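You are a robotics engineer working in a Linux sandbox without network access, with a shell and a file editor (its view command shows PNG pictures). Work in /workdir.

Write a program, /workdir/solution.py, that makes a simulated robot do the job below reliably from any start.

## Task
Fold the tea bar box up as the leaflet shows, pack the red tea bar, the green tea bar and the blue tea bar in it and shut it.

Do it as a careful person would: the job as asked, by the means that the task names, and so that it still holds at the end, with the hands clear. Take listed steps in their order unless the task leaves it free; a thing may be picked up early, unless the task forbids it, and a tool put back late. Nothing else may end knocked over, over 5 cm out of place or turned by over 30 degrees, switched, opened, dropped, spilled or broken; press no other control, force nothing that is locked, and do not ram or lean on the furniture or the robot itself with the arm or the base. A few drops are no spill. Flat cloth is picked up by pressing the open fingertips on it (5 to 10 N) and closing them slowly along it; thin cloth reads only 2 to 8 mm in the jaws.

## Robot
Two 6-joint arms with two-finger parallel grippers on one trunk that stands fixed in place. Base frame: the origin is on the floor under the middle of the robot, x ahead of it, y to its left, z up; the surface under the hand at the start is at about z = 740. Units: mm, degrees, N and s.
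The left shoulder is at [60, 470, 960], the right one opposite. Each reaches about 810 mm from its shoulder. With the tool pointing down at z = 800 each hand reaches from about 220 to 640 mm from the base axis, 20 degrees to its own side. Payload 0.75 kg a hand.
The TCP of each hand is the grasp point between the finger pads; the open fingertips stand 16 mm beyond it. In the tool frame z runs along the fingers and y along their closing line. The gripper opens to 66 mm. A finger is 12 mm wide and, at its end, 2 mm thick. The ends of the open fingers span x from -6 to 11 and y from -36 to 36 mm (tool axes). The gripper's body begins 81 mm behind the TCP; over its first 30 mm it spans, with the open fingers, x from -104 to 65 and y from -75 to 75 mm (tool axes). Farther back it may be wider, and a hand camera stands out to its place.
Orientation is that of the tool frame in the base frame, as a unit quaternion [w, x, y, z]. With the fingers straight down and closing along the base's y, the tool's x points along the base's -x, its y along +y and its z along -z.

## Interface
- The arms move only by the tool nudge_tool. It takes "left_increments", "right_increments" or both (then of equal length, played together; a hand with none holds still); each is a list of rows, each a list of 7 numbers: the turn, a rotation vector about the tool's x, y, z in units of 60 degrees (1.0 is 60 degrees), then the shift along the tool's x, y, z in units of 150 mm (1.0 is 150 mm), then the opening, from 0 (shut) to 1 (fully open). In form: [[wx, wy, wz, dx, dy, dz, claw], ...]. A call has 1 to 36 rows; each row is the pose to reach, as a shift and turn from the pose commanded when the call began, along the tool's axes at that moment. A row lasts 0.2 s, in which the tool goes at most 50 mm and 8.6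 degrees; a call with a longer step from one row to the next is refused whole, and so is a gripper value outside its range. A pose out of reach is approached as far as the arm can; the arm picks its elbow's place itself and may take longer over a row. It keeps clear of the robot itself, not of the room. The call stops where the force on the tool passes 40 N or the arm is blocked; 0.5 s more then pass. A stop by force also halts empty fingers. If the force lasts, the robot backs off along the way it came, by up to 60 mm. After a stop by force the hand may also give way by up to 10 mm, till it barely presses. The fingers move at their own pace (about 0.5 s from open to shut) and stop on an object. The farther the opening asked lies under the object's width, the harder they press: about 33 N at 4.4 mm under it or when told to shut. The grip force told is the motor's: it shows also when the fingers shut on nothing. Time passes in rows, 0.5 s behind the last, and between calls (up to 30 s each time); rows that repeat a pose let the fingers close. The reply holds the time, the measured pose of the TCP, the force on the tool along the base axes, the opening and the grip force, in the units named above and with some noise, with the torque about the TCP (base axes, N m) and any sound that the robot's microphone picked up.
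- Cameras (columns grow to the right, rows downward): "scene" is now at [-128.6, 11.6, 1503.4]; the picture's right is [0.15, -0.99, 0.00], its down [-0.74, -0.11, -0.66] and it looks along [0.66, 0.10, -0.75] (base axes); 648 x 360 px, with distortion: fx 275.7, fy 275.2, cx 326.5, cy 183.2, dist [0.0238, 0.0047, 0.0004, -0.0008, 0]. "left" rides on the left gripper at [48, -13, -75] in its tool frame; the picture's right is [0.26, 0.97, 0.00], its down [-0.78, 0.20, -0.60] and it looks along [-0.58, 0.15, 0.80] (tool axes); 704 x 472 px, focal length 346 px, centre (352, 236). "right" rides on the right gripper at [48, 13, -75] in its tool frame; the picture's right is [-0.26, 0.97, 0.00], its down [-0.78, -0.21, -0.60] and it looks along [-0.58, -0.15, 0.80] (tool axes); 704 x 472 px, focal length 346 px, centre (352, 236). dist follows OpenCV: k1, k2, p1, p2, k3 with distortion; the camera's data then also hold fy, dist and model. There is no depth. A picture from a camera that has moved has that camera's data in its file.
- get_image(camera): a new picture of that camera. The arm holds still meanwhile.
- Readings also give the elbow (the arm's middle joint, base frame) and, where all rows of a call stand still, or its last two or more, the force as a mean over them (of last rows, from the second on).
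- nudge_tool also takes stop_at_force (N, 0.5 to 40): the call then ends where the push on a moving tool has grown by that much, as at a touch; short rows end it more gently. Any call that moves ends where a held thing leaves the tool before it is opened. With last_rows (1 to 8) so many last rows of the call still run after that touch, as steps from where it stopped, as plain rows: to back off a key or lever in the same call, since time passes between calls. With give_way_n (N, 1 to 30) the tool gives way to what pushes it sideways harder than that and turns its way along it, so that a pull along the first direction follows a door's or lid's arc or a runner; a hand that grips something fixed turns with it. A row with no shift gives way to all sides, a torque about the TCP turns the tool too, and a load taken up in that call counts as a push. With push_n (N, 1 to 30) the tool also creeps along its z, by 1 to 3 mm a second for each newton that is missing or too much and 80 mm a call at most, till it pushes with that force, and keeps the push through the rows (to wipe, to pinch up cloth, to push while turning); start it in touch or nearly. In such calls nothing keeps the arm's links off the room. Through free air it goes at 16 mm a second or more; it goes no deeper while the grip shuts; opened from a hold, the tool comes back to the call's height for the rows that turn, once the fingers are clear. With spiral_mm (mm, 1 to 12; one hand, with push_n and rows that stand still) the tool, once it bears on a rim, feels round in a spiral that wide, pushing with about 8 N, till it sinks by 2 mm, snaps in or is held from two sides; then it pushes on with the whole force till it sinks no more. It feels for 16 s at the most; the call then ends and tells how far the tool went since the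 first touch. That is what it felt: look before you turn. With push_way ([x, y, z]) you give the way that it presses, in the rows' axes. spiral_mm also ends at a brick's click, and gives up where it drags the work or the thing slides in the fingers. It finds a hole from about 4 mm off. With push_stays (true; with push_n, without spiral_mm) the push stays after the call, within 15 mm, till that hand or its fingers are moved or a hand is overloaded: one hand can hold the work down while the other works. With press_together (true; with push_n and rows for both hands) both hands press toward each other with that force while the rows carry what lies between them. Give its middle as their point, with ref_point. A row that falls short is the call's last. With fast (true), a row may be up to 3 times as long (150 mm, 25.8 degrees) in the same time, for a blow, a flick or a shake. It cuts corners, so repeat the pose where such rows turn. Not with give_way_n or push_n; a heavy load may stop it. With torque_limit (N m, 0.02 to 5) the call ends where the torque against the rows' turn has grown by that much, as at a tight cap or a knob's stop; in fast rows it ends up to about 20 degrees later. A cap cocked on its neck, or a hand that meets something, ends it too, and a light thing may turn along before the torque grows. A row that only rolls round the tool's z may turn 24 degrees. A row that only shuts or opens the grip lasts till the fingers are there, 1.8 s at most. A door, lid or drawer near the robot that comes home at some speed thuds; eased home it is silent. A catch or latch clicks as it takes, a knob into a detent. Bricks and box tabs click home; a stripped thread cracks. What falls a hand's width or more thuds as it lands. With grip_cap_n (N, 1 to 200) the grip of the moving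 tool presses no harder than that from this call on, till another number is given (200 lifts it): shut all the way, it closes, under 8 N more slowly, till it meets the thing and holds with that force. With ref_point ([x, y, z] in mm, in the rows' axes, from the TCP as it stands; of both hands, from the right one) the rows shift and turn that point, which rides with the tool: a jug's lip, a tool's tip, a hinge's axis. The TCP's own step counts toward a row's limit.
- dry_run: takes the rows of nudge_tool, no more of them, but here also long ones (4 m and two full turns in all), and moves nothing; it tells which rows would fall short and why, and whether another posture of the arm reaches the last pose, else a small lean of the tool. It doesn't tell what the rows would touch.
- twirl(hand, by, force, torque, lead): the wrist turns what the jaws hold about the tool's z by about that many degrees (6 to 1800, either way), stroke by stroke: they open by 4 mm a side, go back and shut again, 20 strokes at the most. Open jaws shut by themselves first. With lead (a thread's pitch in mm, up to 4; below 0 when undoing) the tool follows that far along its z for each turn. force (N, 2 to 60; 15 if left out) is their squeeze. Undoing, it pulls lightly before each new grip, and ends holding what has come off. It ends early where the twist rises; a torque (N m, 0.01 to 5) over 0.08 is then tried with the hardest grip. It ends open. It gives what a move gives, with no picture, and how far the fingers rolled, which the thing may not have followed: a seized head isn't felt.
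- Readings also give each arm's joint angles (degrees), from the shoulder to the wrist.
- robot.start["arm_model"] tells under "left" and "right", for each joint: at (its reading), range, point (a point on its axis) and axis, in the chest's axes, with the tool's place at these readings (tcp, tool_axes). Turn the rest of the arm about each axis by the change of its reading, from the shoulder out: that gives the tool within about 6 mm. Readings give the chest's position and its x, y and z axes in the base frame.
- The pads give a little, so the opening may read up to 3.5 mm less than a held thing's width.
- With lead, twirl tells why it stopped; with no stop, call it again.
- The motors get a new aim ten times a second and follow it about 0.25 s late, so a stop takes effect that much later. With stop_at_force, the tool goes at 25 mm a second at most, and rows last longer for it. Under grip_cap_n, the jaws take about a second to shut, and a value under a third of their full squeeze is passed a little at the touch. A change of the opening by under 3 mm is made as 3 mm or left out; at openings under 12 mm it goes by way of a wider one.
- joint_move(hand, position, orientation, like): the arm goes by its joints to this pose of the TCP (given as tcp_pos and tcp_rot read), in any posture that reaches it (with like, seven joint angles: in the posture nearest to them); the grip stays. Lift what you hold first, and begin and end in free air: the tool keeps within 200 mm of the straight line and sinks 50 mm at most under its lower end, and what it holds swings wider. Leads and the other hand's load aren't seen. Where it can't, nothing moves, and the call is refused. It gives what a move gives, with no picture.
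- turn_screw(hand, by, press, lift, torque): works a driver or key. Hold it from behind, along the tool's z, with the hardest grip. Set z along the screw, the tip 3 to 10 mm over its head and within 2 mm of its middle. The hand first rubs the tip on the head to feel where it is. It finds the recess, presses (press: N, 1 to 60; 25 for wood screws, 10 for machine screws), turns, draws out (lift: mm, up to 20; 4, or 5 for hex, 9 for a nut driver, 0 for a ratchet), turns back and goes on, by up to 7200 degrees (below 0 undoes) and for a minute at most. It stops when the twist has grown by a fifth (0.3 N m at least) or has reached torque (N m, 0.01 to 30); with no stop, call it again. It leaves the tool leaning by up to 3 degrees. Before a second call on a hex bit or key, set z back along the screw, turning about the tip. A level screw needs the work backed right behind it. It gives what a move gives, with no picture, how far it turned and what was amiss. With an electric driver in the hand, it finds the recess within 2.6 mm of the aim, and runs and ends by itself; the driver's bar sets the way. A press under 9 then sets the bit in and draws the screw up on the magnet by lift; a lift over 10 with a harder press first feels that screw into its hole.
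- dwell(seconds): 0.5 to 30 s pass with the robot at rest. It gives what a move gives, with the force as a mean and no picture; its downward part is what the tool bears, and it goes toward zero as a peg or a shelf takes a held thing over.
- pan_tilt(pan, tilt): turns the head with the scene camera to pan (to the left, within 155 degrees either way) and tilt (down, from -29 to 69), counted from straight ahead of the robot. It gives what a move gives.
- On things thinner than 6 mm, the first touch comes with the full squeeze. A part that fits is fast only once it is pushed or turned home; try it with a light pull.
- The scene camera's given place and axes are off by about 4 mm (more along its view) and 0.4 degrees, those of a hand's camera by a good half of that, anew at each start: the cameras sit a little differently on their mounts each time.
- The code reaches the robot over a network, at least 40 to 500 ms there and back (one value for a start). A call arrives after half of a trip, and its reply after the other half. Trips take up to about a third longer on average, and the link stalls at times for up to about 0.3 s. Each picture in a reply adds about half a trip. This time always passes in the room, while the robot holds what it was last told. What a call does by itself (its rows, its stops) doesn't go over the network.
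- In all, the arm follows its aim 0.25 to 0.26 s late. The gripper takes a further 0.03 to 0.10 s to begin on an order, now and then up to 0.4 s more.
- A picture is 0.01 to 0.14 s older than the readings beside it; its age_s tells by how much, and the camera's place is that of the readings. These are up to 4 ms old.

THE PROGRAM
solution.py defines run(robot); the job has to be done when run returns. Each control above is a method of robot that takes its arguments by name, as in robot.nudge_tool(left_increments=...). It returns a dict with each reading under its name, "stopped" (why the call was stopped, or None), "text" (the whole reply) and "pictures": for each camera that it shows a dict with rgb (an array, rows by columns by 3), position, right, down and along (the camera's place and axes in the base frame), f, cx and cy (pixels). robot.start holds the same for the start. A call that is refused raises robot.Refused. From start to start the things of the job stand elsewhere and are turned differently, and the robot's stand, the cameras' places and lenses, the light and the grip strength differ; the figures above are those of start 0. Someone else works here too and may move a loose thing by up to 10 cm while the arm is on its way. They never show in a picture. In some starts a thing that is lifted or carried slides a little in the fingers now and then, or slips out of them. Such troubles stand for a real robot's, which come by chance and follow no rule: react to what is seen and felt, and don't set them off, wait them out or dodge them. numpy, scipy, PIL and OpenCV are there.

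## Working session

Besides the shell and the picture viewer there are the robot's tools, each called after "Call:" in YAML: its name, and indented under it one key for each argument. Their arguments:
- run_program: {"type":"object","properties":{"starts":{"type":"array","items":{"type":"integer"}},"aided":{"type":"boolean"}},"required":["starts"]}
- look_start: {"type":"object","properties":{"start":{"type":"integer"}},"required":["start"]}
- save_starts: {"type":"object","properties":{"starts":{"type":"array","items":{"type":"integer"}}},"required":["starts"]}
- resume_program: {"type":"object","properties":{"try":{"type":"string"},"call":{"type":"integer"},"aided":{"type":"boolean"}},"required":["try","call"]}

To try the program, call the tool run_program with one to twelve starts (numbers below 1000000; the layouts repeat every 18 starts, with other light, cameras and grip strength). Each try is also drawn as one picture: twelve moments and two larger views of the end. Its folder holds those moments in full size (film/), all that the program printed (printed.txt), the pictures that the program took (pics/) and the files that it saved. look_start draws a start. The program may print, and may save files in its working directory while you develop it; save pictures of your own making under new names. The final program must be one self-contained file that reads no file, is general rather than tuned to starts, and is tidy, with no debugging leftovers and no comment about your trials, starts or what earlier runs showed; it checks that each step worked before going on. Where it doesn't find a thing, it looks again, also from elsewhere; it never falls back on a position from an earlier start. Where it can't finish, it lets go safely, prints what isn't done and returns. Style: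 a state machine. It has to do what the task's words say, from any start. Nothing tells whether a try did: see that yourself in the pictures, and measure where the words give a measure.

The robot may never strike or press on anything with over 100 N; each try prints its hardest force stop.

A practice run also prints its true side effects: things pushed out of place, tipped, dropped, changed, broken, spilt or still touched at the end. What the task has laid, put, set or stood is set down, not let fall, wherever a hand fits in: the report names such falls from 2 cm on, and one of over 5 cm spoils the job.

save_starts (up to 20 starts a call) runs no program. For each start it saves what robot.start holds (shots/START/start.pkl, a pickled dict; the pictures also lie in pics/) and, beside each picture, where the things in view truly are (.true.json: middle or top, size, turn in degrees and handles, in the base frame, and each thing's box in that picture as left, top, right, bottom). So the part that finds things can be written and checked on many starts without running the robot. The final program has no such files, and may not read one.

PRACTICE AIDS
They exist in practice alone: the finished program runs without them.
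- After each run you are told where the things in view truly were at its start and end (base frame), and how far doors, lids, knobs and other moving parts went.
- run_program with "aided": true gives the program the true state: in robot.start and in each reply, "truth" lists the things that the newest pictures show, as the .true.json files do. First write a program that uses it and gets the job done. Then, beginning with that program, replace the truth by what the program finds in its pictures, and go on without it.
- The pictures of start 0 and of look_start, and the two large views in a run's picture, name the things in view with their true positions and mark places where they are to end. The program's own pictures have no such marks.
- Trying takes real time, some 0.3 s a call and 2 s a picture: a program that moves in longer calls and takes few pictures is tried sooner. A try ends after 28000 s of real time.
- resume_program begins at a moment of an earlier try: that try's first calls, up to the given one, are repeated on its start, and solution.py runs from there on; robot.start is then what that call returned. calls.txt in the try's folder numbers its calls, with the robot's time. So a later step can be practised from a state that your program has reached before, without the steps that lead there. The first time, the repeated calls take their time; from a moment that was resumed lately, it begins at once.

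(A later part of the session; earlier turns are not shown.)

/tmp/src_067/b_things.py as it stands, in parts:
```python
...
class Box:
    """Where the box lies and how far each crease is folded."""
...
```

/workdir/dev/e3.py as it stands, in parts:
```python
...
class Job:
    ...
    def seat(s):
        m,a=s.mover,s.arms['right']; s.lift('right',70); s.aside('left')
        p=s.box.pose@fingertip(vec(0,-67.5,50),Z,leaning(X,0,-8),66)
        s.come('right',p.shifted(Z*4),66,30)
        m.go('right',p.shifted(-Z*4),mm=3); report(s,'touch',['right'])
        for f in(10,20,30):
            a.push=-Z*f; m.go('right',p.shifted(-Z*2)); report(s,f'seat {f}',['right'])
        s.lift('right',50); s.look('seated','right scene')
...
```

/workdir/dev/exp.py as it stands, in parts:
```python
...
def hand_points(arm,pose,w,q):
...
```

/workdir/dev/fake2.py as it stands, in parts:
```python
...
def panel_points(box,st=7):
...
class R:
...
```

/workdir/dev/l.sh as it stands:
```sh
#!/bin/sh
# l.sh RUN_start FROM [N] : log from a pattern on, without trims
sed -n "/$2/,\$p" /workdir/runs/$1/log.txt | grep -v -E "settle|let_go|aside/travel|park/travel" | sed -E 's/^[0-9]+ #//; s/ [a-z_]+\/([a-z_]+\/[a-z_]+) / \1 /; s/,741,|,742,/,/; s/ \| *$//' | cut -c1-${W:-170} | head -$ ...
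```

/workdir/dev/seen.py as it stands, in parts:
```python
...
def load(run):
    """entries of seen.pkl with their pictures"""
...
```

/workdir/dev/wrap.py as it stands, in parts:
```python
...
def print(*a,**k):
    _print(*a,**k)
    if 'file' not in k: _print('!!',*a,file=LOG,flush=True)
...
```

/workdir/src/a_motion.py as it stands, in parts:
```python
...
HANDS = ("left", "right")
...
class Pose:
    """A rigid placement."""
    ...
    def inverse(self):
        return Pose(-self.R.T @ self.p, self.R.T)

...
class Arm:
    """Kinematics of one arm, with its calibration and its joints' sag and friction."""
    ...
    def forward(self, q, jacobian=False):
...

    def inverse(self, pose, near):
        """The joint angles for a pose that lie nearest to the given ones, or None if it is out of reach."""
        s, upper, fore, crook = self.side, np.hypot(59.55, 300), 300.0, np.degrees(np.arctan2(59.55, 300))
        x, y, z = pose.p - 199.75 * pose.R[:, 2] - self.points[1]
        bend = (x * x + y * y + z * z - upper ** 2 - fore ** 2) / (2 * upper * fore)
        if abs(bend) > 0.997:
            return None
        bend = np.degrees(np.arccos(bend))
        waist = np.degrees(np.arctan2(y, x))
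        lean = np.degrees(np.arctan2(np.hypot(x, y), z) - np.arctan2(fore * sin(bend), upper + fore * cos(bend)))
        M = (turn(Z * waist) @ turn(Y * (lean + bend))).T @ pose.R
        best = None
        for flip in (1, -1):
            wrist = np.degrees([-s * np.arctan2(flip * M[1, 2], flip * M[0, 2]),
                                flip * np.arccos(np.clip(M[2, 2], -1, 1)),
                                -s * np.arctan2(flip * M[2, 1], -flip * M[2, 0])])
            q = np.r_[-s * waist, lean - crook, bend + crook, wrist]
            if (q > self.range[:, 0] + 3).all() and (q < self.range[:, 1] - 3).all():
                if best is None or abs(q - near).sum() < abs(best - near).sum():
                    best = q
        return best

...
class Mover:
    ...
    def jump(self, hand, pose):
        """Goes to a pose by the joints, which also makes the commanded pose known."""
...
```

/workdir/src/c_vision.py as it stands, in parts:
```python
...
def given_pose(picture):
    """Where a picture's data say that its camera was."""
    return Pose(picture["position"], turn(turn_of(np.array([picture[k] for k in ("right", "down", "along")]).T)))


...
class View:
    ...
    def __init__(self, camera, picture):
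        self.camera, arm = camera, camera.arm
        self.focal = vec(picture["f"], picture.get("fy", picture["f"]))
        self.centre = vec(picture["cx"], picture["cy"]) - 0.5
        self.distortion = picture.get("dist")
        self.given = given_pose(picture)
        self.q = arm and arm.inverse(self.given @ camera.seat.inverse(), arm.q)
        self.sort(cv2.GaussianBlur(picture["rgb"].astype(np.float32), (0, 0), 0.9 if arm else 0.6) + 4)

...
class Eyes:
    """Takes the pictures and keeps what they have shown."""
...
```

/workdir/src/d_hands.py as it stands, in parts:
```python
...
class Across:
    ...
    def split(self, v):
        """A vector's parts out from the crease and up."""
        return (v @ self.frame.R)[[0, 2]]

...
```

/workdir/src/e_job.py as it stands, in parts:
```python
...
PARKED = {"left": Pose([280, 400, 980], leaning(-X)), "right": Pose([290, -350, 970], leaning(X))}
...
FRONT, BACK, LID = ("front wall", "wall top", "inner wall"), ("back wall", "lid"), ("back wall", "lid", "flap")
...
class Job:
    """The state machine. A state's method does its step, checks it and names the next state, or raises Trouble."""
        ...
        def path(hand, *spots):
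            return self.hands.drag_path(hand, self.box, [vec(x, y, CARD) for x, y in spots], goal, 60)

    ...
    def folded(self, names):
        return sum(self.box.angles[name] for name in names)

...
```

```bash
cd /workdir; W=200 dev/l.sh 067_start28 "STATE place_blank" 40 | cut -c1-200 | tail -32; echo; W=170 dev/l.sh 067_start31 "STATE place_blank" 75 | grep -v "press/\|approach" | head -60; ls runs/067_start31*/ runs/067_start31*/film
```

```text
46 drag/insist L(-52,101,3) e(3,8,0) F(1,9,13) w60 | box(386,80,-4,0) 
47 drag/insist L(-54,93,3) e(0,1,0) F(3,10,12) w61 | box(386,78,-3,0) 
48 drag/insist R(13,-174,4) e(-2,2,-1) F(-1,1,12) w60
49 drag/lift L(-55,92,87) e(-1,-1,-3) F(0,1,-1) w60
50 drag/lift R(11,-175,87) e(-4,1,-3) F(-1,0,-2) w60
53 SEE place_blank/place_for [383.7  76.4  -2.4] err[-1.6 -0.3  0.4]
54 place_blank/travel L(-57,224,77) e(3,2,0) F(1,0,0) w66
56 place_blank/travel L(1,146,77) e(1,3,1) F(-1,1,0) w66
58 place_blank/travel L(70,46,62) e(0,-1,-3) F(-2,1,0) w66
60 place_blank/travel L(-70,28,63) e(0,-2,-1) F(2,-2,-1) w66
63 place_blank/travel R(-61,-113,68) e(-1,1,2) F(-1,-1,1) w66
65 place_blank/travel R(-42,-23,66) e(-2,0,0) F(-2,-3,0) w66
67 place_blank/travel R(65,-46,66) e(5,-3,0) F(-3,-3,1) w66
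69 place_blank/travel R(-20,71,64) e(0,4,-2) F(-3,-5,1) w66
72 SEE calibrate [383.7  76.4  -2.4] err[-1.6 -0.3  0.4]
  CAL scene  [-0.2  0.2 -0.1  1.   0.7  0.3] [(212, 212, 0.13)]
  CAL left [-0.   0.   0.1  0.1  0.4 -1.5] [-0.1 -0.2 -0.  -4.4  2.2 -1. ] [(44, 73, 1.04), (27, 79, 1.66), (22, 63, 1.49), (48, 77, 1.34)]
!! CRASH Traceback (most recent call last):
  File "solution.py", line 1865, in w_cal
    try: _cal(self,box,views)
         ~~~~^^^^^^^^^^^^^^^^
  File "solution.py", line 816, in calibrate
    adjust(fingers, [u for hand in HANDS for u in known[hand][3:6]], (7, 3))
    ~~~~~~^^^^^^^^^^^^^^^^^^^^^^^^^^^^^^^^^^^^^^^^^^^^^^^^^^^^^^^^^^^^^^^^^^
  File "solution.py", line 704, in adjust
    traces = [view.trace(thing, reach) for view, thing in sightings]
              ~~~~~~~~~~^^^^^^^^^^^^^^
  File "solution.py", line 662, in trace
    eye, frames = self.pose, thing.frames()
                  ^^^^^^^^^
  File "solution.py", line 622, in pose
    return self.tool @ mount @ self.camera.seat if self.camera.arm else self.given @ mount

32 STATE place_blank
33 SEE place_blank [264.1  57.8  33.8] err[-3.   2.6  0. ]
37 drag/press L(3,39,4) e(1,0,0) F(1,0,10) w60
38 drag/press L(3,39,4) e(1,0,0) F(-1,1,15) w60
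39 slide_box/drag L(65,-1,4) e(-13,1,0) F(-7,5,18) w60 | box(332,54,36,0) 
40 drag/insist L(70,-2,4) e(-8,0,0) F(-7,3,18) w60 | box(335,56,36,0) 
41 drag/insist L(79,-4,3) e(1,-2,0) F(-6,0,15) w60 | box(341,58,36,0) 
42 drag/lift L(79,1,84) e(1,4,-6) F(0,0,-2) w60
44 SEE place_blank/place_for [340.6  62.4  35.7] err[-0.8  4.2 -0.6]
46 drag/press L(1,184,3) e(-2,1,0) F(-3,1,12) w60
48 drag/press R(3,-94,2) e(1,1,-1) F(4,1,12) w60
49 slide_box/drag L(113,146,3) e(-6,2,-1) F(-6,3,11) w60 R(-38,-92,2) e(5,-11,-1) F(8,-2,12) w60 | box(349,56,15,0) 
50 drag/insist L(114,146,3) e(-5,1,-1) F(-6,4,14) w60
51 drag/insist L(114,146,3) e(-4,1,-1) F(-6,4,12) w60
52 drag/insist L(119,144,3) e(1,-1,-1) F(-6,3,12) w60
53 drag/insist R(-41,-90,2) e(3,-9,-1) F(4,-4,10) w60
54 drag/insist R(-45,-85,3) e(-1,-4,0) F(1,-5,9) w60 | box(349,57,13,0) 
55 drag/lift L(119,146,87) e(1,1,-3) F(0,-1,-2) w60 | box(346,59,13,0) 
56 drag/lift R(-48,-82,84) e(-4,-1,-6) F(0,0,0) w60
59 SEE place_blank/place_for [343.   63.5  13.8] err[-3.3  4.5  0.6]
61 drag/press L(3,184,3) e(1,1,0) F(-1,2,12) w60
65 drag/press R(3,-94,3) e(1,1,0) F(1,2,8) w60
66 slide_box/drag L(49,177,3) e(-4,-1,0) F(-6,3,11) w60 R(-5,-97,2) e(7,-5,-1) F(6,1,12) w60 | box(352,57,6,0) 
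67 drag/insist L(51,176,3) e(-3,-2,0) F(-6,2,13) w60
68 drag/insist R(-6,-97,2) e(7,-5,-1) F(7,-1,12) w60
69 drag/insist R(-7,-97,3) e(5,-5,0) F(6,-2,8) w60
70 drag/insist R(-9,-95,3) e(3,-3,0) F(7,-2,9) w60
71 drag/lift L(54,179,88) e(1,1,-2) F(0,0,-2) w60 | box(345,60,5,0) 
72 drag/lift R(-14,-91,89) e(-1,1,-1) F(0,0,-1) w60
75 SEE place_blank/place_for [343.4  64.8   4.6] err[-1.6  4.4 -0.8]
77 drag/press L(1,185,3) e(-1,2,0) F(-2,3,13) w60
79 drag/press R(3,-94,2) e(1,1,-1) F(1,3,11) w60
80 slide_box/drag L(20,182,3) e(-4,-1,0) F(-8,5,13) w60 R(3,-95,2) e(2,-1,-1) F(0,0,10) w60 | box(351,59,3,0) 
81 drag/insist L(20,182,3) e(-4,-1,0) F(-8,3,16) w60
82 drag/insist L(20,182,3) e(-4,-1,0) F(-8,2,15) w60
83 drag/lift L(24,182,88) e(0,0,-2) F(0,0,-2) w60
84 drag/lift R(3,-94,86) e(1,0,-4) F(1,0,-2) w60
87 SEE place_blank/place_for [348.7  63.8   2.1] err[-2.9  4.5 -0.8]
!! place_blank: the box does not slide to its place
91 STATE place_blank
92 SEE place_blank [348.7  63.6   2.3] err[-3.   4.3 -0.5]
93 place_blank/travel L(-58,223,79) e(2,1,3) F(0,0,0) w66
95 place_blank/travel L(-1,143,75) e(-1,0,0) F(-1,1,0) w66
97 place_blank/travel L(65,47,63) e(-5,0,-1) F(-2,2,0) w66
99 place_blank/travel L(-73,27,63) e(-3,-3,-1) F(3,-2,-1) w66
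102 place_blank/travel R(-61,-115,68) e(-1,-1,2) F(-1,-2,1) w66
104 place_blank/travel R(-38,-22,67) e(2,1,2) F(-2,-3,1) w66
106 place_blank/travel R(63,-43,64) e(3,0,-1) F(-3,-3,0) w66
108 place_blank/travel R(-21,70,68) e(-1,2,2) F(-3,-4,0) w66
111 SEE calibrate [347.9  60.4   2.6] err[-3.8  1.1 -0.3]
  CAL scene  [ 0.1  0.4 -0.1  1.8 -0.2  0.1] [(188, 189, 0.06)]
  CAL left [-0.1  0.2 -0.1 -0.3  1.3 -0.1] [ 0.2  0.1  0.1 -2.5  3.3 -1. ] [(78, 79, 0.28), (79, 82, 0.33), (62, 68, 0.39), (78, 78, 0.06)]
  CAL right [-0.6  0.2 -0.3  1.7  1.2  2.8] [ 0.   0.2 -0.   1.1  2.6 -0.1] [(68, 69, 0.18), (57, 58, 0.23), (60, 64, 0.34), (37, 38, 0.42)]
111 STATE sides
115 hold_for/press R(-16,-19,4) e(0,1,-1) F(1,2,18) w66
116 hold_for/press R(-16,-19,4) e(0,1,-1) F(3,3,25) w66
117 SEE sides/hold_for [348.   60.9   2.6] err[-4.   1.7 -0. ]
119 lever/press L(104,38,3) e(-1,2,0) F(-4,4,16) w65 R(-16,-20,4) e(0,1,-1) F(2,4,23) w66
120 fold_up/lever L(99,37,4) e(1,0,0) F(11,2,11) w66 R(-16,-20,4) e(0,0,-1) F(-6,3,22) w66
121 fold_up/lever L(85,41,26) e(-1,5,-9) F(15,-2,1) w66 R(-18,-21,4) e(-2,-1,-1) F(-7,-2,27) w66 | FS=28 box(345,59,5,0) 
runs/067_start31/:
calls.txt
film
film.png
jq.txt
log.txt
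pics
printed.txt
seen.pkl
solution.py
state111.pkl
state18.pkl
state181.pkl
state219.pkl
state256.pkl
state296.pkl
state32.pkl
state388.pkl
state400.pkl
state422.pkl
state479.pkl
state91.pkl

runs/067_start31/film:
00_0s.png
01_78s.png
02_150s.png
03_299s.png
04_427s.png
05_577s.png
06_673s.png
07_741s.png
08_774s.png
09_856s.png
10_924s.png
11_978s.png
```

```bash
cd /workdir; grep -n -B22 -A14 "slipped" runs/067_start32*/log.txt | cut -c1-190
```

```text
398-656 #398 pack/put_in R(-1,-158,36) e(-1,-1,-1) F(2,1,-2) w38 | 
399-659 #399 pack/put_in R(39,3,62) e(-2,1,-3) F(-2,-3,0) w38 | bar(429,-42,808,-87,9) 
400-659 #400 pack/put_in/settle R(44,3,64) e(2,1,0) F(0,0,-2) w38 | bar(433,-42,811,-87,9) 
401-660 #401 pack/put_in/settle R(42,2,63) e(1,0,-2) F(3,2,-2) w38 | 
402-661 #402 pack/put_in/settle R(41,2,64) e(0,-1,-1) F(2,4,-2) w38 | bar(430,-43,811,-87,9) 
403-663 #403 pack/put_in R(47,2,10) e(-3,-1,0) F(-3,-2,0) w38 | bar(436,-42,757,-87,9) 
404-664 #404 pack/put_in R(48,2,10) e(-2,0,-1) F(-2,-3,1) w43 | bar(438,-42,752,-88,0) 
405-666 #405 pack/put_in R(39,3,68) e(-2,0,3) F(4,2,-1) w43 | 
406-667 #406 pack/put_in/lift R(38,2,92) e(-3,0,2) F(-1,-1,-1) w43 | 
407-669 #407 pack/park/travel R(-115,-297,216) e(-3,-1,2) F(2,1,1) w66 | 
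408-669 #408 SEE pack [386.7 -49.4   2.9] err[-3.3  0.2 -0.2] FW=92/89 WT=79/81 IW=100/98 BW=33/41 L=9/0 F=51/51 NS=86/89 NFE=88 NBE=93 NWg=90/90 FS=92/90 FFE=88 FBE=93 FWg=94/89
409-  BAR red (344,-45,105) in box (-43,7,0) err(3,2,12)
410-  BAR green (438,-37,99) in box (52,10,0) err(0,5,7)
411-  BAR blue (432,-288,64) in box (33,-240,0) err(-4,3,-2)
412-674 #409 pack/take/travel R(24,-256,85) e(-1,0,1) F(-2,0,0) w66 | 
413-  CONFIRM blue True [ 1.1 -1.6  1.6]
414-676 #411 pack/take/approach R(35,-238,8) e(0,2,-1) F(0,0,0) w58 | 
415-676 #412 take/approach/settle R(36,-240,8) e(0,0,-1) F(2,0,-1) w58 | 
416-679 #413 pack/take R(35,-240,9) e(-1,0,0) F(0,0,-1) w38 | 
417-  REC stopped in row 4 (right hand): the held thing left the tool; the commanded pose is now the measured one
418-681 #414 pack/put_in R(35,-239,39) e(0,0,0) F(-1,1,-1) w29 | STOP stopped in row 4 (right hand): the held thing left the tool; the commanded pose is now the
419-682 #415 pack/put_in R(35,-239,39) e(0,0,0) F(-1,-1,0) w35 | 
420:!! The blue bar has slipped out of the jaws.
421-683 #416 pack/put_in/lift R(33,-239,87) e(-3,0,-3) F(1,0,-2) w35 | 
422-687 #418 pack/park/travel R(-112,-295,215) e(0,0,1) F(1,1,1) w66 | 
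423-687 #419 SEE pack [386.8 -49.4   2.9] err[-3.2  0.2 -0.2] FW=92/89 WT=79/81 IW=100/98 BW=34/41 L=9/0 F=51/51 NS=86/89 NFE=88 NBE=93 NWg=90/90 FS=92/90 FFE=88 FBE=93 FWg=94/89
424-  BAR red (344,-45,105) in box (-42,6,0) err(3,2,12)
425-  BAR green (439,-37,98) in box (53,10,0) err(1,5,6)
426-  BAR blue (432,-288,65) in box (33,-240,0) err(-4,3,-1)
427-692 #420 pack/take/travel R(24,-255,84) e(-1,1,0) F(-2,0,1) w66 | 
428-  CONFIRM blue True [ 2.2 -2.1  0.5]
429-694 #422 pack/take/approach R(35,-240,9) e(-1,1,0) F(-1,0,0) w58 | 
430-697 #423 pack/take R(35,-240,8) e(-1,0,-1) F(-1,-1,2) w38 | bar(435,-291,749,66,0) 
431-698 #424 pack/put_in R(34,-240,35) e(-2,0,-4) F(-1,-1,-1) w38 | bar(435,-291,776,65,0) 
432-699 #425 pack/put_in R(-1,-158,39) e(-2,0,0) F(-2,-2,0) w38 | bar(396,-211,780,66,0) 
433-705 #426 pack/put_in R(-1,-157,37) e(-2,1,-1) F(0,0,0) w38 | bar(397,-203,778,-87,0) 
434-707 #427 pack/put_in R(-1,1,65) e(-3,-1,-2) F(-3,-2,-1) w38 | bar(389,-46,807,-87,0) 
```

```bash
cd /workdir; ls runs/067_start31/pics | head -40; python3 - <<'E'
from PIL import Image
import glob
fs=[glob.glob(f'runs/067_start31/pics/{n:03d}_scene*.png') for n in (33,44,59,87)]
print(fs)
E
W=200 dev/l.sh 067_start28 "STATE survey" 30 | cut -c1-200; grep -n "^6[2-9]\|^70\|^71" runs/067_start28/calls.txt | cut -c1-200
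```

```text
000_left.json
000_left.png
000_right.json
000_right.png
000_scene.json
000_scene.png
005_scene.json
005_scene.png
007_left.json
007_left.png
010_left.json
010_left.png
012_left.json
012_left.png
016_right.json
016_right.png
019_right.json
019_right.png
021_right.json
021_right.png
024_scene.json
024_scene.png
032_scene.json
032_scene.png
041_scene.json
041_scene.png
042_scene.json
042_scene.png
057_scene.json
057_scene.png
076_scene.json
076_scene.png
095_scene.json
095_scene.png
109_scene.json
109_scene.png
114_scene.json
114_scene.png
116_left.json
116_left.png
[[], [], [], []]
0 STATE survey
5 survey/travel L(-130,149,173) e(1,0,-1) F(-2,0,0) w66 | box(414,146,-15,0) bar(336,-201,749,80,0) bar(610,-121,749,-41,0) bar(450,-177,749,-126,0) 
7 survey/travel L(-143,10,154) e(3,-1,0) F(-1,1,0) w66
9 survey/travel L(-115,-32,154) e(-1,1,0) F(-1,1,-1) w66
12 survey/travel R(-5,-334,174) e(-1,1,0) F(-2,-2,-1) w66
14 survey/travel R(-63,-226,152) e(1,0,-2) F(-1,-4,0) w66
16 survey/travel R(-46,-171,154) e(1,0,0) F(-1,-4,-1) w66
18 SEE calibrate [413.1 147.2 -14.7] err[-1.3  1.3  0.2]
  CAL scene  [-0.2  0.2 -0.1  1.   0.7  0.3] [(212, 212, 0.0)]
  CAL left [-0.   0.   0.1  0.1  0.4 -1.5] [-0.1 -0.2 -0.  -4.4  2.2 -1. ] [(151, 153, 0.09), (135, 139, 0.17), (74, 76, 0.12)]
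  CAL right [-0.1 -0.1 -0.2  1.4 -0.7  4.5] [ 0.1 -0.1  0.1 -2.6  1.   3.6] [(209, 209, 0.03), (55, 55, 0.16), (44, 44, 0.24)]
18 STATE clear_table
  BAR red (336,-198,80) in box (13,-353,0) err(0,3,0)
  BAR green (609,-118,140) in box (257,-207,0) err(-1,3,1)
  BAR blue (448,-174,56) in box (115,-302,0) err(-2,3,2)
20 press/approach R(14,-350,22) e(-2,3,-1) F(1,1,1) w18
22 drag/press R(17,-354,18) e(1,-1,0) F(-1,1,6) w18
23 slide_bar/drag R(30,-395,18) e(-1,2,0) F(0,5,12) w17 | bar(339,-244,749,79,0) 
24 drag/lift R(34,-397,88) e(2,-1,-2) F(0,0,-1) w18 | bar(339,-247,749,79,0) 
  BAR red (339,-243,79) in box (28,-397,0) err(0,4,0)
  BAR green (608,-118,140) in box (256,-207,0) err(-2,3,1)
  BAR blue (448,-174,55) in box (116,-302,0) err(-2,3,1)
27 press/approach R(119,-302,23) e(1,0,0) F(0,0,1) w18
28 drag/press R(119,-302,18) e(1,0,0) F(-1,-1,9) w18
29 slide_bar/drag R(140,-364,18) e(1,4,0) F(1,4,11) w18 | bar(454,-242,749,-126,0) 
30 drag/insist R(140,-367,19) e(0,1,1) F(0,3,8) w18 | bar(453,-245,749,-125,0) 
31 drag/lift R(139,-370,90) e(-1,-2,0) F(-1,-1,-1) w18
  BAR red (339,-243,79) in box (28,-396,0) err(0,4,0)
  BAR green (609,-118,140) in box (257,-207,0) err(-1,3,1)
  BAR blue (451,-241,53) in box (136,-366,0) err(-2,5,-2)
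62:62 110.9 s nudge_tool
63:63 113.3 s nudge_tool
64:64 113.5 s get_image
65:65 116.3 s nudge_tool
66:66 116.5 s get_image
67:67 118.5 s nudge_tool
68:68 118.7 s get_image
69:69 120.7 s nudge_tool
70:70 120.9 s get_image
71:71 123.6 s nudge_tool
```

```bash
cd /workdir; python3 - <<'E'
from PIL import Image
fs=[f'runs/067_start31/pics/{n}_scene.png' for n in ('005','057','095','109')]
ims=[Image.open(f).crop((200,60,500,260)).resize((750,500),Image.LANCZOS) for f in fs]
m=Image.new('RGB',(1500,1000))
for k,i in enumerate(ims): m.paste(i,(k%2*750,k//2*500))
m.save('/tmp/m.png')
E
cat runs/067_start31/printed.txt | head; ls runs/067_start28/pics | tail -30; python3 -c "
import pickle,glob
d=pickle.load(open('runs/067_start31/state111.pkl','rb')); print(d['job'])"
```

```text
place_blank: the box does not slide to its place
The box is folded, packed and shut.
024_scene.json
024_scene.png
033_scene.json
033_scene.png
042_scene.json
042_scene.png
043_scene.json
043_scene.png
068_scene.json
068_scene.png
070_left.json
070_left.png
073_left.json
073_left.png
075_left.json
075_left.png
077_left.json
077_left.png
081_right.json
081_right.png
083_right.json
083_right.png
086_right.json
086_right.png
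088_right.json
088_right.png
090_scene.json
090_scene.png
091_scene.json
091_scene.png
{'room': np.float64(504.0), 'holding': None, 'failures': Counter({'place_blank': 1})}
```

View /tmp/m.png

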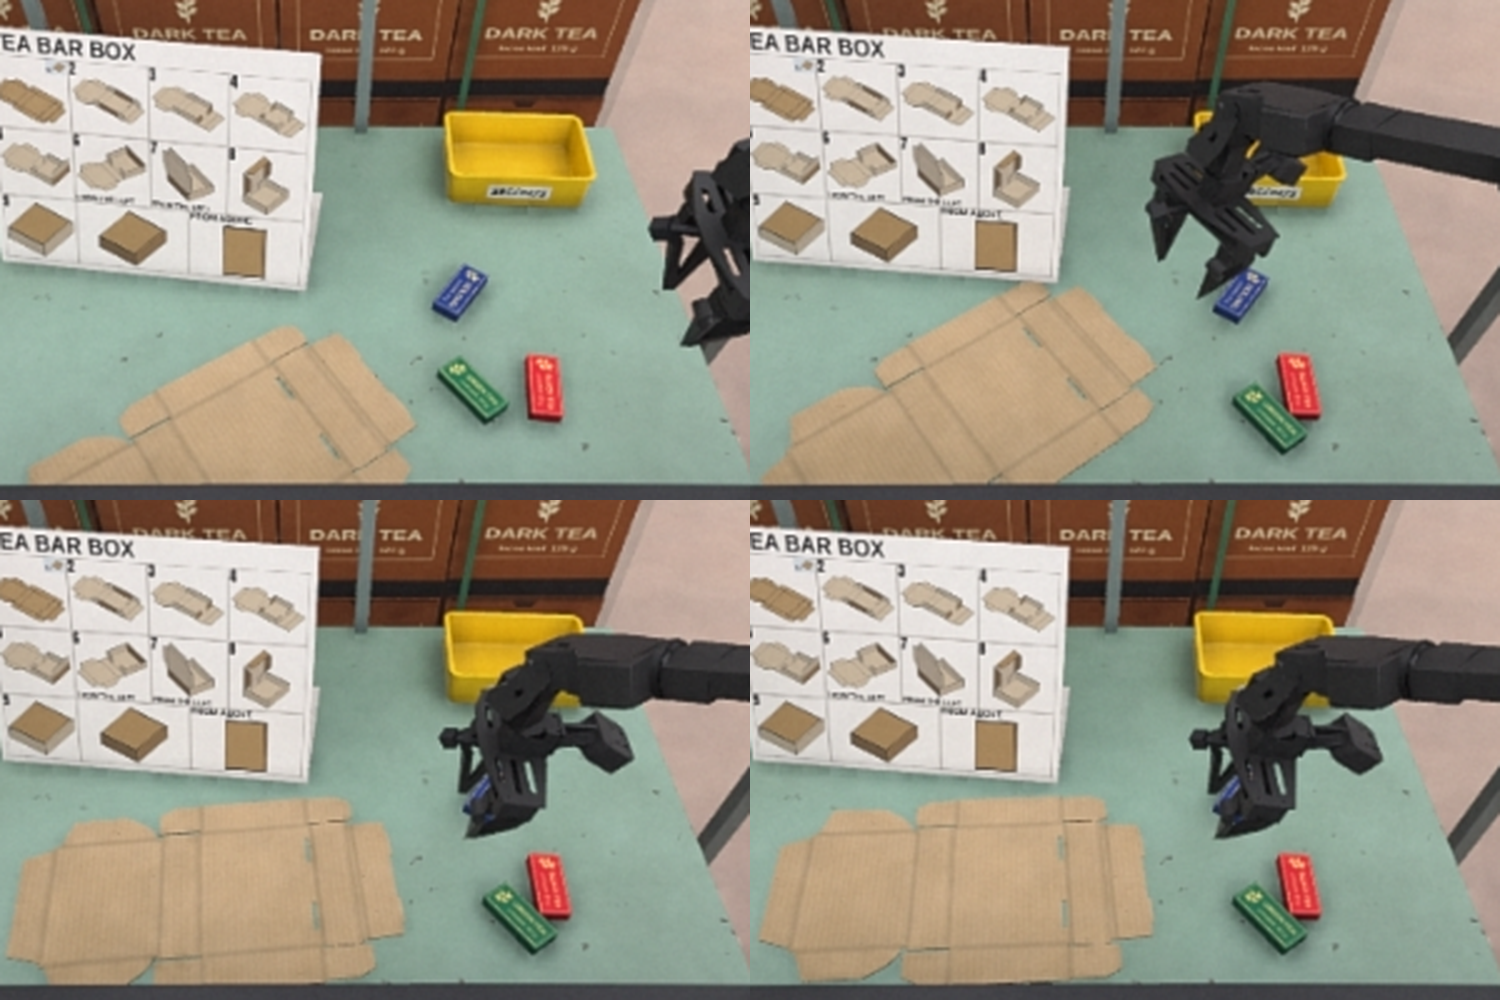

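```bash
cd /workdir; cat src/[a-e]_*.py > /tmp/sol.py; python3 - <<'E'
import sys,json,pickle,glob; sys.path.insert(0,'/tmp')
from sol import *
st=pickle.load(open(glob.glob('shots/*/start.pkl')[0],'rb'))
d=pickle.load(open('runs/067_start28/state18.pkl','rb'))
a=Arm(st,'right'); seat=Pose(*d['cams']['right'][2]); print(a.range)
a.range=a.range*3-[[30,-30]]*6
for n in ('081','083','086','088'):
    p=json.load(open(f'runs/067_start28/pics/{n}_right.json'))
    p=p.get('camera',p) if 'position' not in p else p
    print(n,a.inverse(given_pose(p)@seat.inverse(),Arm.EASY))
E
cat dev/fake2.py
```

```text
[[-175.  175.]
 [-104.   70.]
 [   2.  178.]
 [-175.  175.]
 [-105.  126.]
 [-175.  175.]]
081 [ 53.7665955   28.79638791 100.9418409   25.32441742  32.47567097
  30.43673434]
083 [ 57.38019861  42.94318601  74.71290451  17.23183012  42.73316276
 133.07616949]
086 [ 46.71273601  52.18068918  56.63695175  18.4103127   54.22808312
 125.67856924]
088 [ 59.51681784  68.20301631  26.17812948  13.45260075  62.41790224
 142.38458614]
"""offline: perfect tracking and sight; reports reach and clearances"""
import pickle,sys,os,json
os.chdir('/tmp')
exec(''.join(open(f'/workdir/src/{f}.py').read() for f in('a_motion','b_things','c_vision','d_hands','e_job')))
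src=open('/workdir/dev/exp.py').read(); exec(src[src.index('from scipy.spatial import cKDTree'):src.index('CLEAR={}')])
np.set_printoptions(precision=0,suppress=True)
def panel_points(box,st=7):
    out=[]; P=box.panel_poses()
    for k,p in PANELS.items():
        if k not in G:
            o=np.array(p.outline); g=np.stack(np.meshgrid(np.arange(o[:,0].min(),o[:,0].max()+1,st),np.arange(o[:,1].min(),o[:,1].max()+1,st)),-1).reshape(-1,2)
            g=g[[cv2.pointPolygonTest(o.astype('f4'),(float(a),float(b)),False)>=0 for a,b in g]]
            e=np.concatenate([np.linspace(a,b,int(np.linalg.norm(a-b)/st)+2) for a,b in zip(o,np.roll(o,1,0))]); g=np.r_[g,e]; G[k]=np.c_[g,np.full(len(g),1.5)]
        out.append(P[k]@G[k])
    return np.concatenate(out)
G={}; W={}; ROWS=[0,0]
LIM=dict(hands=20,table=20,platform=14,box=10,wrist=14,elbow=25,roll=8,leaf=5,tips=3)
def where():
    f=sys._getframe(2); out=[]
    while f:
        if f.f_code.co_name not in('play','go','fsend','run','<module>'): out.append(f.f_code.co_name)
        f=f.f_back
    return '/'.join(out[::-1])
def fsend(self,steps,**o):
    n=max(map(len,steps.values())); w=where(); bp=panel_points(job.box); bp=bp[bp[:,2]>748]; tree=cKDTree(bp) if len(bp) else None
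    ROWS[0]+=1; ROWS[1]+=len(next(iter(self.within_limits({h:p+p[-1:]*(n-len(p)) for h,p in steps.items()},o.get('fast')).values())))
    for k in range(1,n):
        cur={h:steps[h][min(k,len(steps[h])-1)] if h in steps else Step(a.aim,0,0,a.opening) for h,a in self.arms.items()}
        P={h:hand_points(a,a.forward(cur[h].q+a.offset),cur[h].opening,cur[h].q+a.offset) for h,a in self.arms.items()}
        B=np.concatenate([P[h][0][P[h][1]:] for h in steps]); F=np.concatenate([P[h][0][:P[h][1]] for h in steps])
        L=B[(abs(B[:,1]-200)<220)&(B[:,2]<1010)]
        v=dict(hands=cKDTree(P['left'][0]).query(P['right'][0],distance_upper_bound=60)[0].min(),table=B[:,2].min()-740,platform=np.hypot(np.maximum(B[:,0]-165,0),np.maximum(B[:,2]-850,0)).min(),
           box=tree.query(B,distance_upper_bound=60)[0].min() if tree else 99,wrist=min(cur[h].q[4] for h in steps),elbow=min(cur[h].q[2] for h in steps),roll=min(175-abs(cur[h].q[5]) for h in steps),
           leaf=((job.room or 600)+.51*(L[:,2]-740)-L[:,0]).min(initial=99),tips=tree.query(F,distance_upper_bound=60)[0].min() if tree and o.get('fast') else 99)
        for key,x in v.items():
            if x<LIM[key]: W.setdefault(w,{})[key]=min(W.get(w,{}).get(key,99),round(x))
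    for h in steps:
        a=self.arms[h]; a.aim,a.way,a.command,a.opening=steps[h][-1]; a.q=a.aim.copy(); a.force=-a.push; a.width=max(a.opening,37.5 if 'take' in w or 'put_in' in w else 0)
    self.clicks=2; return True
def fjump(self,h,pose):
    a=self.arms[h]; a.aim=a.inverse(pose,Arm.EASY); a.q=a.aim.copy(); a.command=pose; a.adrift=False
Mover.send=fsend; Mover.jump=fjump; Mover.note=lambda s,r:None
def scene():
    v=View(Camera(None),S['pictures']['scene']); v.camera.mount[:]=0
    t=v.masks['table']|v.masks['card']|(v.masks['dark']&(painted(v.light.shape,[v.pixels(np.array([[225,-400,740],[720,-400,740],[720,400,740],[225,400,740]]))])>0))
    for b in BARS0: t|=cv2.dilate(v.cover(b),np.ones((9,9)))>0
    for b in [*BARS.values(),job.box]: t&=v.cover(b)==0
    v.masks['table']=t; return v
Eyes.look=lambda s,n: scene() if n=='scene' else None
Eyes.find_blank=lambda s:(job.box,View(Camera(None),S['pictures']['scene']))
Eyes.calibrate=lambda *a:None
Eyes.inspect=lambda s,*a,**k:[scene()]
Eyes.confirm=lambda *a:True
Eyes.find_bar=lambda s,c,v:BARS[c]
adjust=lambda *a:99
_put=Job.put_in
def put(s,bar):
    _put(s,bar); bar.place[:]=*(s.box.pose@vec(SLOTS[bar.colour],4,0))[:2],90
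Job.put_in=put
_dp=Hands.drag_path; DP=[0]
def dp(s,h,t,spots,goal,o):
    DP[0]=t,goal; return _dp(s,h,t,spots,goal,o)
Hands.drag_path=dp
_slide=Hands.drag
def slide(s,paths,*a):
    t,goal=DP[0]; p=t.place.copy(); _slide(s,paths,*a); t.place[:]=goal; N.append(f'{t.colour}{len(paths)}{p}>{goal}')
    if t.colour!='card':
        for o in BARS.values():
            if o is not t:
                d=min(cKDTree(o.pose@o.shape.points).query(lying(q)@t.shape.points)[0].min() for q in np.linspace(p,goal,20))
                if d<22: N.append(f'(gap {d:.0f})')
Hands.drag=slide
class R:
    Refused=KeyError
    def __getattr__(s,k): return lambda **a:s.start
for n in map(int,sys.argv[2:]):
    S=R.start=pickle.load(open(f'/workdir/shots/{n}/start.pkl','rb')); T=json.load(open(f'/workdir/shots/{n}/pics/000_scene.true.json'))['things']
    B=[t for t in T if t['name']=='tea bar']; BARS={c:Bar(c,[*t['centre'][:2],t['yaw']]) for c,t in zip(SLOTS,B)}; BARS0=[Bar('red',b.place) for b in BARS.values()]
    job=Job(R()); job.box=Box([*T[0]['centre'][:2],T[0]['yaw']]); W.clear(); N=[]; ROWS[:]=0,0
    if sys.argv[1]!='all': setattr(job,sys.argv[1],lambda:'done')
    print('==',n,end=' '); job.run(); print(' room',job.room,ROWS,*N)
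    for k,v in W.items(): print('    ',k,v)
```

```bash
cd /workdir; python3 - <<'E'
import re
def sub(f,a,b):
    s=open(f).read(); assert s.count(a)==1,(f,a,s.count(a)); open(f,'w').write(s.replace(a,b))
A,C,E='src/a_motion.py','src/c_vision.py','src/e_job.py'
sub(A,'def inverse(self, pose, near):','def inverse(self, pose, near, margin=3):')
sub(A,'(q > self.range[:, 0] + 3).all() and (q < self.range[:, 1] - 3).all()','(q > self.range[:, 0] + margin).all() and (q < self.range[:, 1] - margin).all()')
sub(C,'camera.seat.inverse(), arm.q)','camera.seat.inverse(), arm.q, margin=-10)')
E
sed -e 's/^_slide=Hands.drag/_pf=Job.place_for\ndef pf(s,name):\n    _pf(s,name); dx,dy,dw=map(float,os.environ["EXT"].split())\n    if name in ("near wing","far wing","flap","back wall"): low,high,level=354,min(388,s.room-134),LID_Y\n    elif "far" in name: low,high,level=330,min(388,s.room-148),WALL_Y\n    else: low,high,level=379 if "near" in name else 365,min(396,s.room-120),WALL_Y\n    s.box.place[:]=(max(high,low+12) if dx>0 else low),level+dy*10.9,dw*4.4\nJob.place_for=pf\n_slide=Hands.drag/' dev/fake2.py > dev/fake3.py
nproc; for e in "1 1 1" "1 1 -1" "1 -1 1" "1 -1 -1" "-1 1 1" "-1 1 -1" "-1 -1 1" "-1 -1 -1"; do (EXT="$e" timeout 500 python3 dev/fake3.py all 1 > "/tmp/f3_$e.txt" 2>&1 &) ; done; sleep 100; for f in /tmp/f3_*; do echo "$f"; grep -v "'box': [0-9]*}$" "$f" | cut -c1-170 | head -14; done
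```

```text
2
/tmp/f3_-1 -1 -1.txt
== 1 The box is folded, packed and shut.
 room 588.0 [260, 1934] red1[ 267. -215. -123.]>[ 292. -244. -123.] blue1[ 485. -170.  144.]>[ 404. -244.  144.] (gap 18) card2[388. 113.  14.]>[382.  66.   0.] card2[330
     front_wall/roll_front/follow {'hands': 14}
     front_wall/seat_front {'hands': 17}
     wings/hold_for/pf/place_for/slide_box/slide/drag/press/approach {'tips': 2}
     shut/tuck_lid/approach {'tips': 2}
     shut/aside/travel {'tips': 1}
/tmp/f3_-1 -1 1.txt
== 1 The box is folded, packed and shut.
 room 588.0 [260, 1941] red1[ 267. -215. -123.]>[ 292. -244. -123.] blue1[ 485. -170.  144.]>[ 404. -244.  144.] (gap 18) card2[388. 113.  14.]>[382.  66.   0.] card2[330
     front_wall/roll_front/follow {'hands': 14}
     front_wall/seat_front {'hands': 17}
     wings/hold_for/pf/place_for/slide_box/slide/drag/press/approach {'tips': 1}
     wings/fold_up/lever/press/approach {'platform': 0}
     wings/fold_up/lever/press {'platform': 0}
     wings/fold_up/lever {'platform': 0}
     wings/fold_up {'platform': 0}
     shut/tuck_lid/approach {'tips': 2}
     shut/aside/travel {'tips': 1}
/tmp/f3_-1 1 -1.txt
== 1 The box is folded, packed and shut.
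 room 588.0 [260, 1941] red1[ 267. -215. -123.]>[ 292. -244. -123.] blue1[ 485. -170.  144.]>[ 404. -244.  144.] (gap 18) card2[388. 113.  14.]>[382.  66.   0.] card2[330
     front_wall/roll_front/follow {'hands': 14}
     front_wall/seat_front {'hands': 17}
     wings/hold_for/pf/place_for/slide_box/slide/drag/press/approach {'tips': 2}
     shut/tuck_lid/approach {'tips': 2}
     shut/aside/travel {'tips': 1}
/tmp/f3_-1 1 1.txt
== 1 The box is folded, packed and shut.
 room 588.0 [260, 1946] red1[ 267. -215. -123.]>[ 292. -244. -123.] blue1[ 485. -170.  144.]>[ 404. -244.  144.] (gap 18) card2[388. 113.  14.]>[382.  66.   0.] card2[330
     front_wall/roll_front/follow {'hands': 14}
     front_wall/seat_front {'hands': 17}
     wings/hold_for/pf/place_for/slide_box/slide/drag/press/approach {'tips': 2}
     wings/fold_up/lever/press/approach {'platform': 0}
     wings/fold_up/lever/press {'platform': 0}
     wings/fold_up/lever {'platform': 0}
     wings/fold_up {'platform': 0}
     shut/tuck_lid/approach {'tips': 2}
     shut/aside/travel {'tips': 1}
/tmp/f3_1 -1 -1.txt
== 1 sides: the left hand can't reach [497.  83. 825.]
sides: the left hand can't reach [497.  83. 825.]
sides: the left hand can't reach [497.  83. 825.]
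sides: the left hand can't reach [497.  83. 825.]
sides: the left hand can't reach [497.  83. 825.]
sides: the left hand can't reach [497.  83. 825.]
Not done: sides and what follows.
 room 588.0 [91, 658] red1[ 267. -215. -123.]>[ 292. -244. -123.] blue1[ 485. -170.  144.]>[ 404. -244.  144.] (gap 18) card2[388. 113.  14.]>[382.  66.   0.]
/tmp/f3_1 -1 1.txt
== 1 back_wall: the left hand can't reach [305.  49. 862.]
back_wall: the left hand can't reach [305.  49. 862.]
back_wall: the left hand can't reach [305.  49. 862.]
back_wall: the left hand can't reach [305.  49. 862.]
back_wall: the left hand can't reach [305.  49. 862.]
back_wall: the left hand can't reach [305.  49. 862.]
Not done: back_wall and what follows.
 room 588.0 [251, 1829] red1[ 267. -215. -123.]>[ 292. -244. -123.] blue1[ 485. -170.  144.]>[ 404. -244.  144.] (gap 18) card2[388. 113.  14.]>[382.  66.   0.] card2[396
     front_wall/roll_front/follow {'hands': 14}
     front_wall/seat_front {'hands': 17}
     wings/hold_for/pf/place_for/slide_box/slide/drag/press/approach {'tips': 2}
/tmp/f3_1 1 -1.txt
== 1 place_blank: the right hand can't reach [373. 138. 820.]
place_blank: the right hand can't reach [373. 138. 820.]
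place_blank: the right hand can't reach [373. 138. 820.]
place_blank: the right hand can't reach [373. 138. 820.]
place_blank: the right hand can't reach [373. 138. 820.]
place_blank: the right hand can't reach [373. 138. 820.]
Not done: place_blank and what follows.
 room 588.0 [106, 776] red1[ 267. -215. -123.]>[ 292. -244. -123.] blue1[ 485. -170.  144.]>[ 404. -244.  144.] (gap 18) card2[388. 113.  14.]>[382.  66.   0.]
/tmp/f3_1 1 1.txt
== 1 place_blank: the right hand can't reach [363. 135. 820.]
place_blank: the right hand can't reach [363. 135. 820.]
place_blank: the right hand can't reach [363. 135. 820.]
place_blank: the right hand can't reach [363. 135. 820.]
place_blank: the right hand can't reach [363. 135. 820.]
place_blank: the right hand can't reach [363. 135. 820.]
Not done: place_blank and what follows.
 room 588.0 [106, 761] red1[ 267. -215. -123.]>[ 292. -244. -123.] blue1[ 485. -170.  144.]>[ 404. -244.  144.] (gap 18) card2[388. 113.  14.]>[382.  66.   0.]
```

```bash
cd /workdir; python3 - <<'E'
s=open('dev/fake2.py').read()
s=s[:s.index('for n in map(int,sys.argv[2:]):')]
s=s.replace("LIM=dict(hands=20,table=20,platform=14,box=10,wrist=14,elbow=25,roll=8,leaf=5,tips=3)","LIM=dict(platform=14,wrist=10,elbow=24,roll=8,shoulder=5)")
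a=s.index("        P={h:hand_points"); b=s.index("        for key,x in v.items()")
s=s[:a]+'''        P={h:hand_points(a,a.forward(cur[h].q+a.offset),cur[h].opening,cur[h].q+a.offset) for h,a in self.arms.items() if h in steps}
        B=np.concatenate([P[h][0][P[h][1]:] for h in steps])
        v=dict(platform=np.hypot(np.maximum(B[:,0]-165,0),np.maximum(B[:,2]-850,0)).min(),wrist=min(cur[h].q[4] for h in steps),elbow=min(cur[h].q[2] for h in steps),roll=min(175-abs(cur[h].q[5]) for h in steps),shoulder=min(70-cur[h].q[1] for h in steps))
'''+s[b:]
s=s.replace("bp=panel_points(job.box); bp=bp[bp[:,2]>748]; tree=cKDTree(bp) if len(bp) else None","")
s+='''
import itertools
Job.place_for=lambda s,n:None
Eyes.inspect=lambda s,*a,**k:None
_inv=Arm.inverse; Arm.inverse=lambda s,p,n,margin=-6:_inv(s,p,n,margin)
S=R.start=pickle.load(open('/workdir/shots/1/start.pkl','rb'))
UP={'near side':86,'far side':86}; EARS={**UP,**{f'{a} {b} ear':88 for a in('near','far') for b in('front','back')}}; FW={**EARS,**dict(zip(FRONT,(90,80,100)))}; WG={**FW,'near wing':90,'far wing':90}; FL={**WG,'flap':51}
CASES={'calib':('place_blank',{},(330,388),66),'far side':('sides',{'near side':86},(330,388),66),'near side':('sides',{'far side':86},(379,396),66),
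'nfe':('front_ears',{**UP,'far front ear':88},(379,396),66),'ffe':('front_ears',{**UP,'near front ear':88},(330,388),66),'nbe':('back_ears',{**UP,'far back ear':88},(379,396),66),'fbe':('back_ears',{**UP,'near back ear':88},(330,388),66),
'front':('front_wall',EARS,(365,396),66),'nw':('wings',{**FW,'far wing':90},(354,388),-50),'fw':('wings',{**FW,'near wing':90},(354,388),-50),'flap':('flap',WG,(354,388),-50),'back':('back_wall',FL,(354,388),-50),'shut':('shut',{**FL,'back wall':35,'lid':5},(354,388),-50)}
Job.lid_angle=lambda s:s.folded(BACK)
for c in sys.argv[1:]:
    st,ang,xs,y=CASES[c]; print('==',c)
    for x,dy,w in itertools.product(xs,(-11,11),(-4.5,4.5)):
        job=Job(R()); job.room=600; job.box=Box([x,y+dy,w]); job.box.angles.update(ang); W.clear(); err=''
        for h in HANDS: job.hands.jump(h,PARKED[h])
        try: getattr(job,st)()
        except Trouble as t: err=str(t)
        m={}
        for k,v in W.items():
            for a,b in v.items():
                if b<m.get(a,(99,))[0]: m[a]=b,k.split('/',1)[-1][:28]
        if m or err: print('  ',x,dy,w,m,err)
'''
open('dev/fake4.py','w').write(s)
E
(timeout 550 python3 dev/fake4.py calib "far side" "near side" nfe ffe nbe fbe > /tmp/a.txt 2>&1 &); timeout 550 python3 dev/fake4.py front nw fw flap back shut > /tmp/b.txt 2>&1; sleep 5; cat /tmp/a.txt /tmp/b.txt | cut -c1-220
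```

```text
== calib
Traceback (most recent call last):
  File "/workdir/dev/fake4.py", line 89, in <module>
    try: getattr(job,st)()
         ~~~~~~~~~~~~~~~^^
  File "<string>", line 1175, in place_blank
  File "/workdir/dev/fake4.py", line 46, in <lambda>
    Eyes.look=lambda s,n: scene() if n=='scene' else None
                          ~~~~~^^
  File "/workdir/dev/fake4.py", line 43, in scene
    for b in BARS0: t|=cv2.dilate(v.cover(b),np.ones((9,9)))>0
             ^^^^^
NameError: name 'BARS0' is not defined. Did you mean: 'EARS'?
== front
== nw
   354 -11 4.5 {'platform': (0, 'fold_up/lever/press/approach')} 
   354 11 4.5 {'platform': (0, 'fold_up/lever/press/approach')} 
== fw
== flap
== back
   388 -11 4.5 {'shoulder': (4, 'lift_lid')} 
== shut
```

```bash
cd /workdir; sed -i 's/^Job.place_for=lambda s,n:None/Job.place_for=lambda s,n:None; Eyes.look=lambda s,n:None/' dev/fake4.py; (timeout 550 python3 dev/fake4.py calib "far side" "near side" > /tmp/a.txt 2>&1 &); timeout 550 python3 dev/fake4.py nfe ffe nbe fbe > /tmp/b.txt 2>&1; sleep 2; cat /tmp/a.txt /tmp/b.txt | cut -c1-220; grep -h "CAL \(left\|right\)" runs/067*/log.txt | cut -c1-50 | awk 'NR%4==3||NR%4==0'
```

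```text
== calib
   388 11 -4.5 {'shoulder': (3, 'travel')} 
   388 11 4.5 {'shoulder': (3, 'travel')} 
== far side
   388 -11 -4.5 {'elbow': (21, 'fold_up/lever/press/approach'), 'shoulder': (-2, 'fold_up/lever/press')} 
== near side
== nfe
== ffe
   388 11 4.5 {'shoulder': (0, 'fold_ear')} 
== nbe
== fbe
  CAL left [ 0.9 -0.   0.3 -2.8  0.5  0.9] [ 0.1 -
  CAL right [ 0.5  0.2  0.2 -1.4 -0.5  1.2] [-0.2 
  CAL left [-2.  -0.3  0.5  2.8  0.1  0.9] [-0.2  
  CAL right [ 2.3  0.5 -0.8 -3.7 -3.5 -0.6] [-0.2 
  CAL left [ 0.2  0.2 -0.2 -0.5 -0.8  1.7] [ 0.1 -
  CAL right [ 0.5  0.1 -0.3 -0.3 -1.4  4. ] [-0.  
  CAL left [ 0.2 -0.2  0.2 -1.   0.2  1.7] [-0.   
  CAL right [ 0.1  0.  -0.3  1.3 -0.6  0.3] [-0.2 
  CAL left [-0.   0.   0.1  0.1  0.4 -1.5] [-0.1 -
  CAL left [-0.2  0.   0.2  0.5  0.7 -0.2] [-0.  -
  CAL right [-0.9 -0.2  0.3  2.8  0.3 -3.5] [ 0.1 
  CAL left [ 1.1  0.2 -0.1 -2.5 -1.1  0.1] [-0.1  
  CAL right [ 0.6  0.5 -0.5 -2.  -0.5 -2.1] [-0.3 
  CAL left [-0.3  0.   0.2 -0.3  1.1 -0.2] [ 0.1  
  CAL right [-0.6  0.2 -0.3  1.7  1.2  2.8] [ 0.  
  CAL left [ 0.4  0.1 -0.  -1.5  0.3  1.4] [ 0.1  
  CAL right [-0.1  0.3 -0.7  0.6  2.1  1.1] [-0.2 
  CAL left [ 1.   0.2  0.1 -3.9 -0.5  5.2] [ 0.1 -
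  CAL right [-0.1 -0.   0.1  0.6 -0.8 -0.4] [-0.1 
  CAL left [ 1.2  0.2  0.1 -3.5  0.6 -1.4] [ 0.  -
  CAL right [ 0.1 -0.1 -0.3  0.5  1.7 -2.9] [-0.2 
  CAL left [-1.2 -0.   0.2  1.9  0.3  0.1] [-0.   
  CAL right [ 0.  -0.1 -0.4  1.5 -0.7 -0.2] [ 0.1 
```

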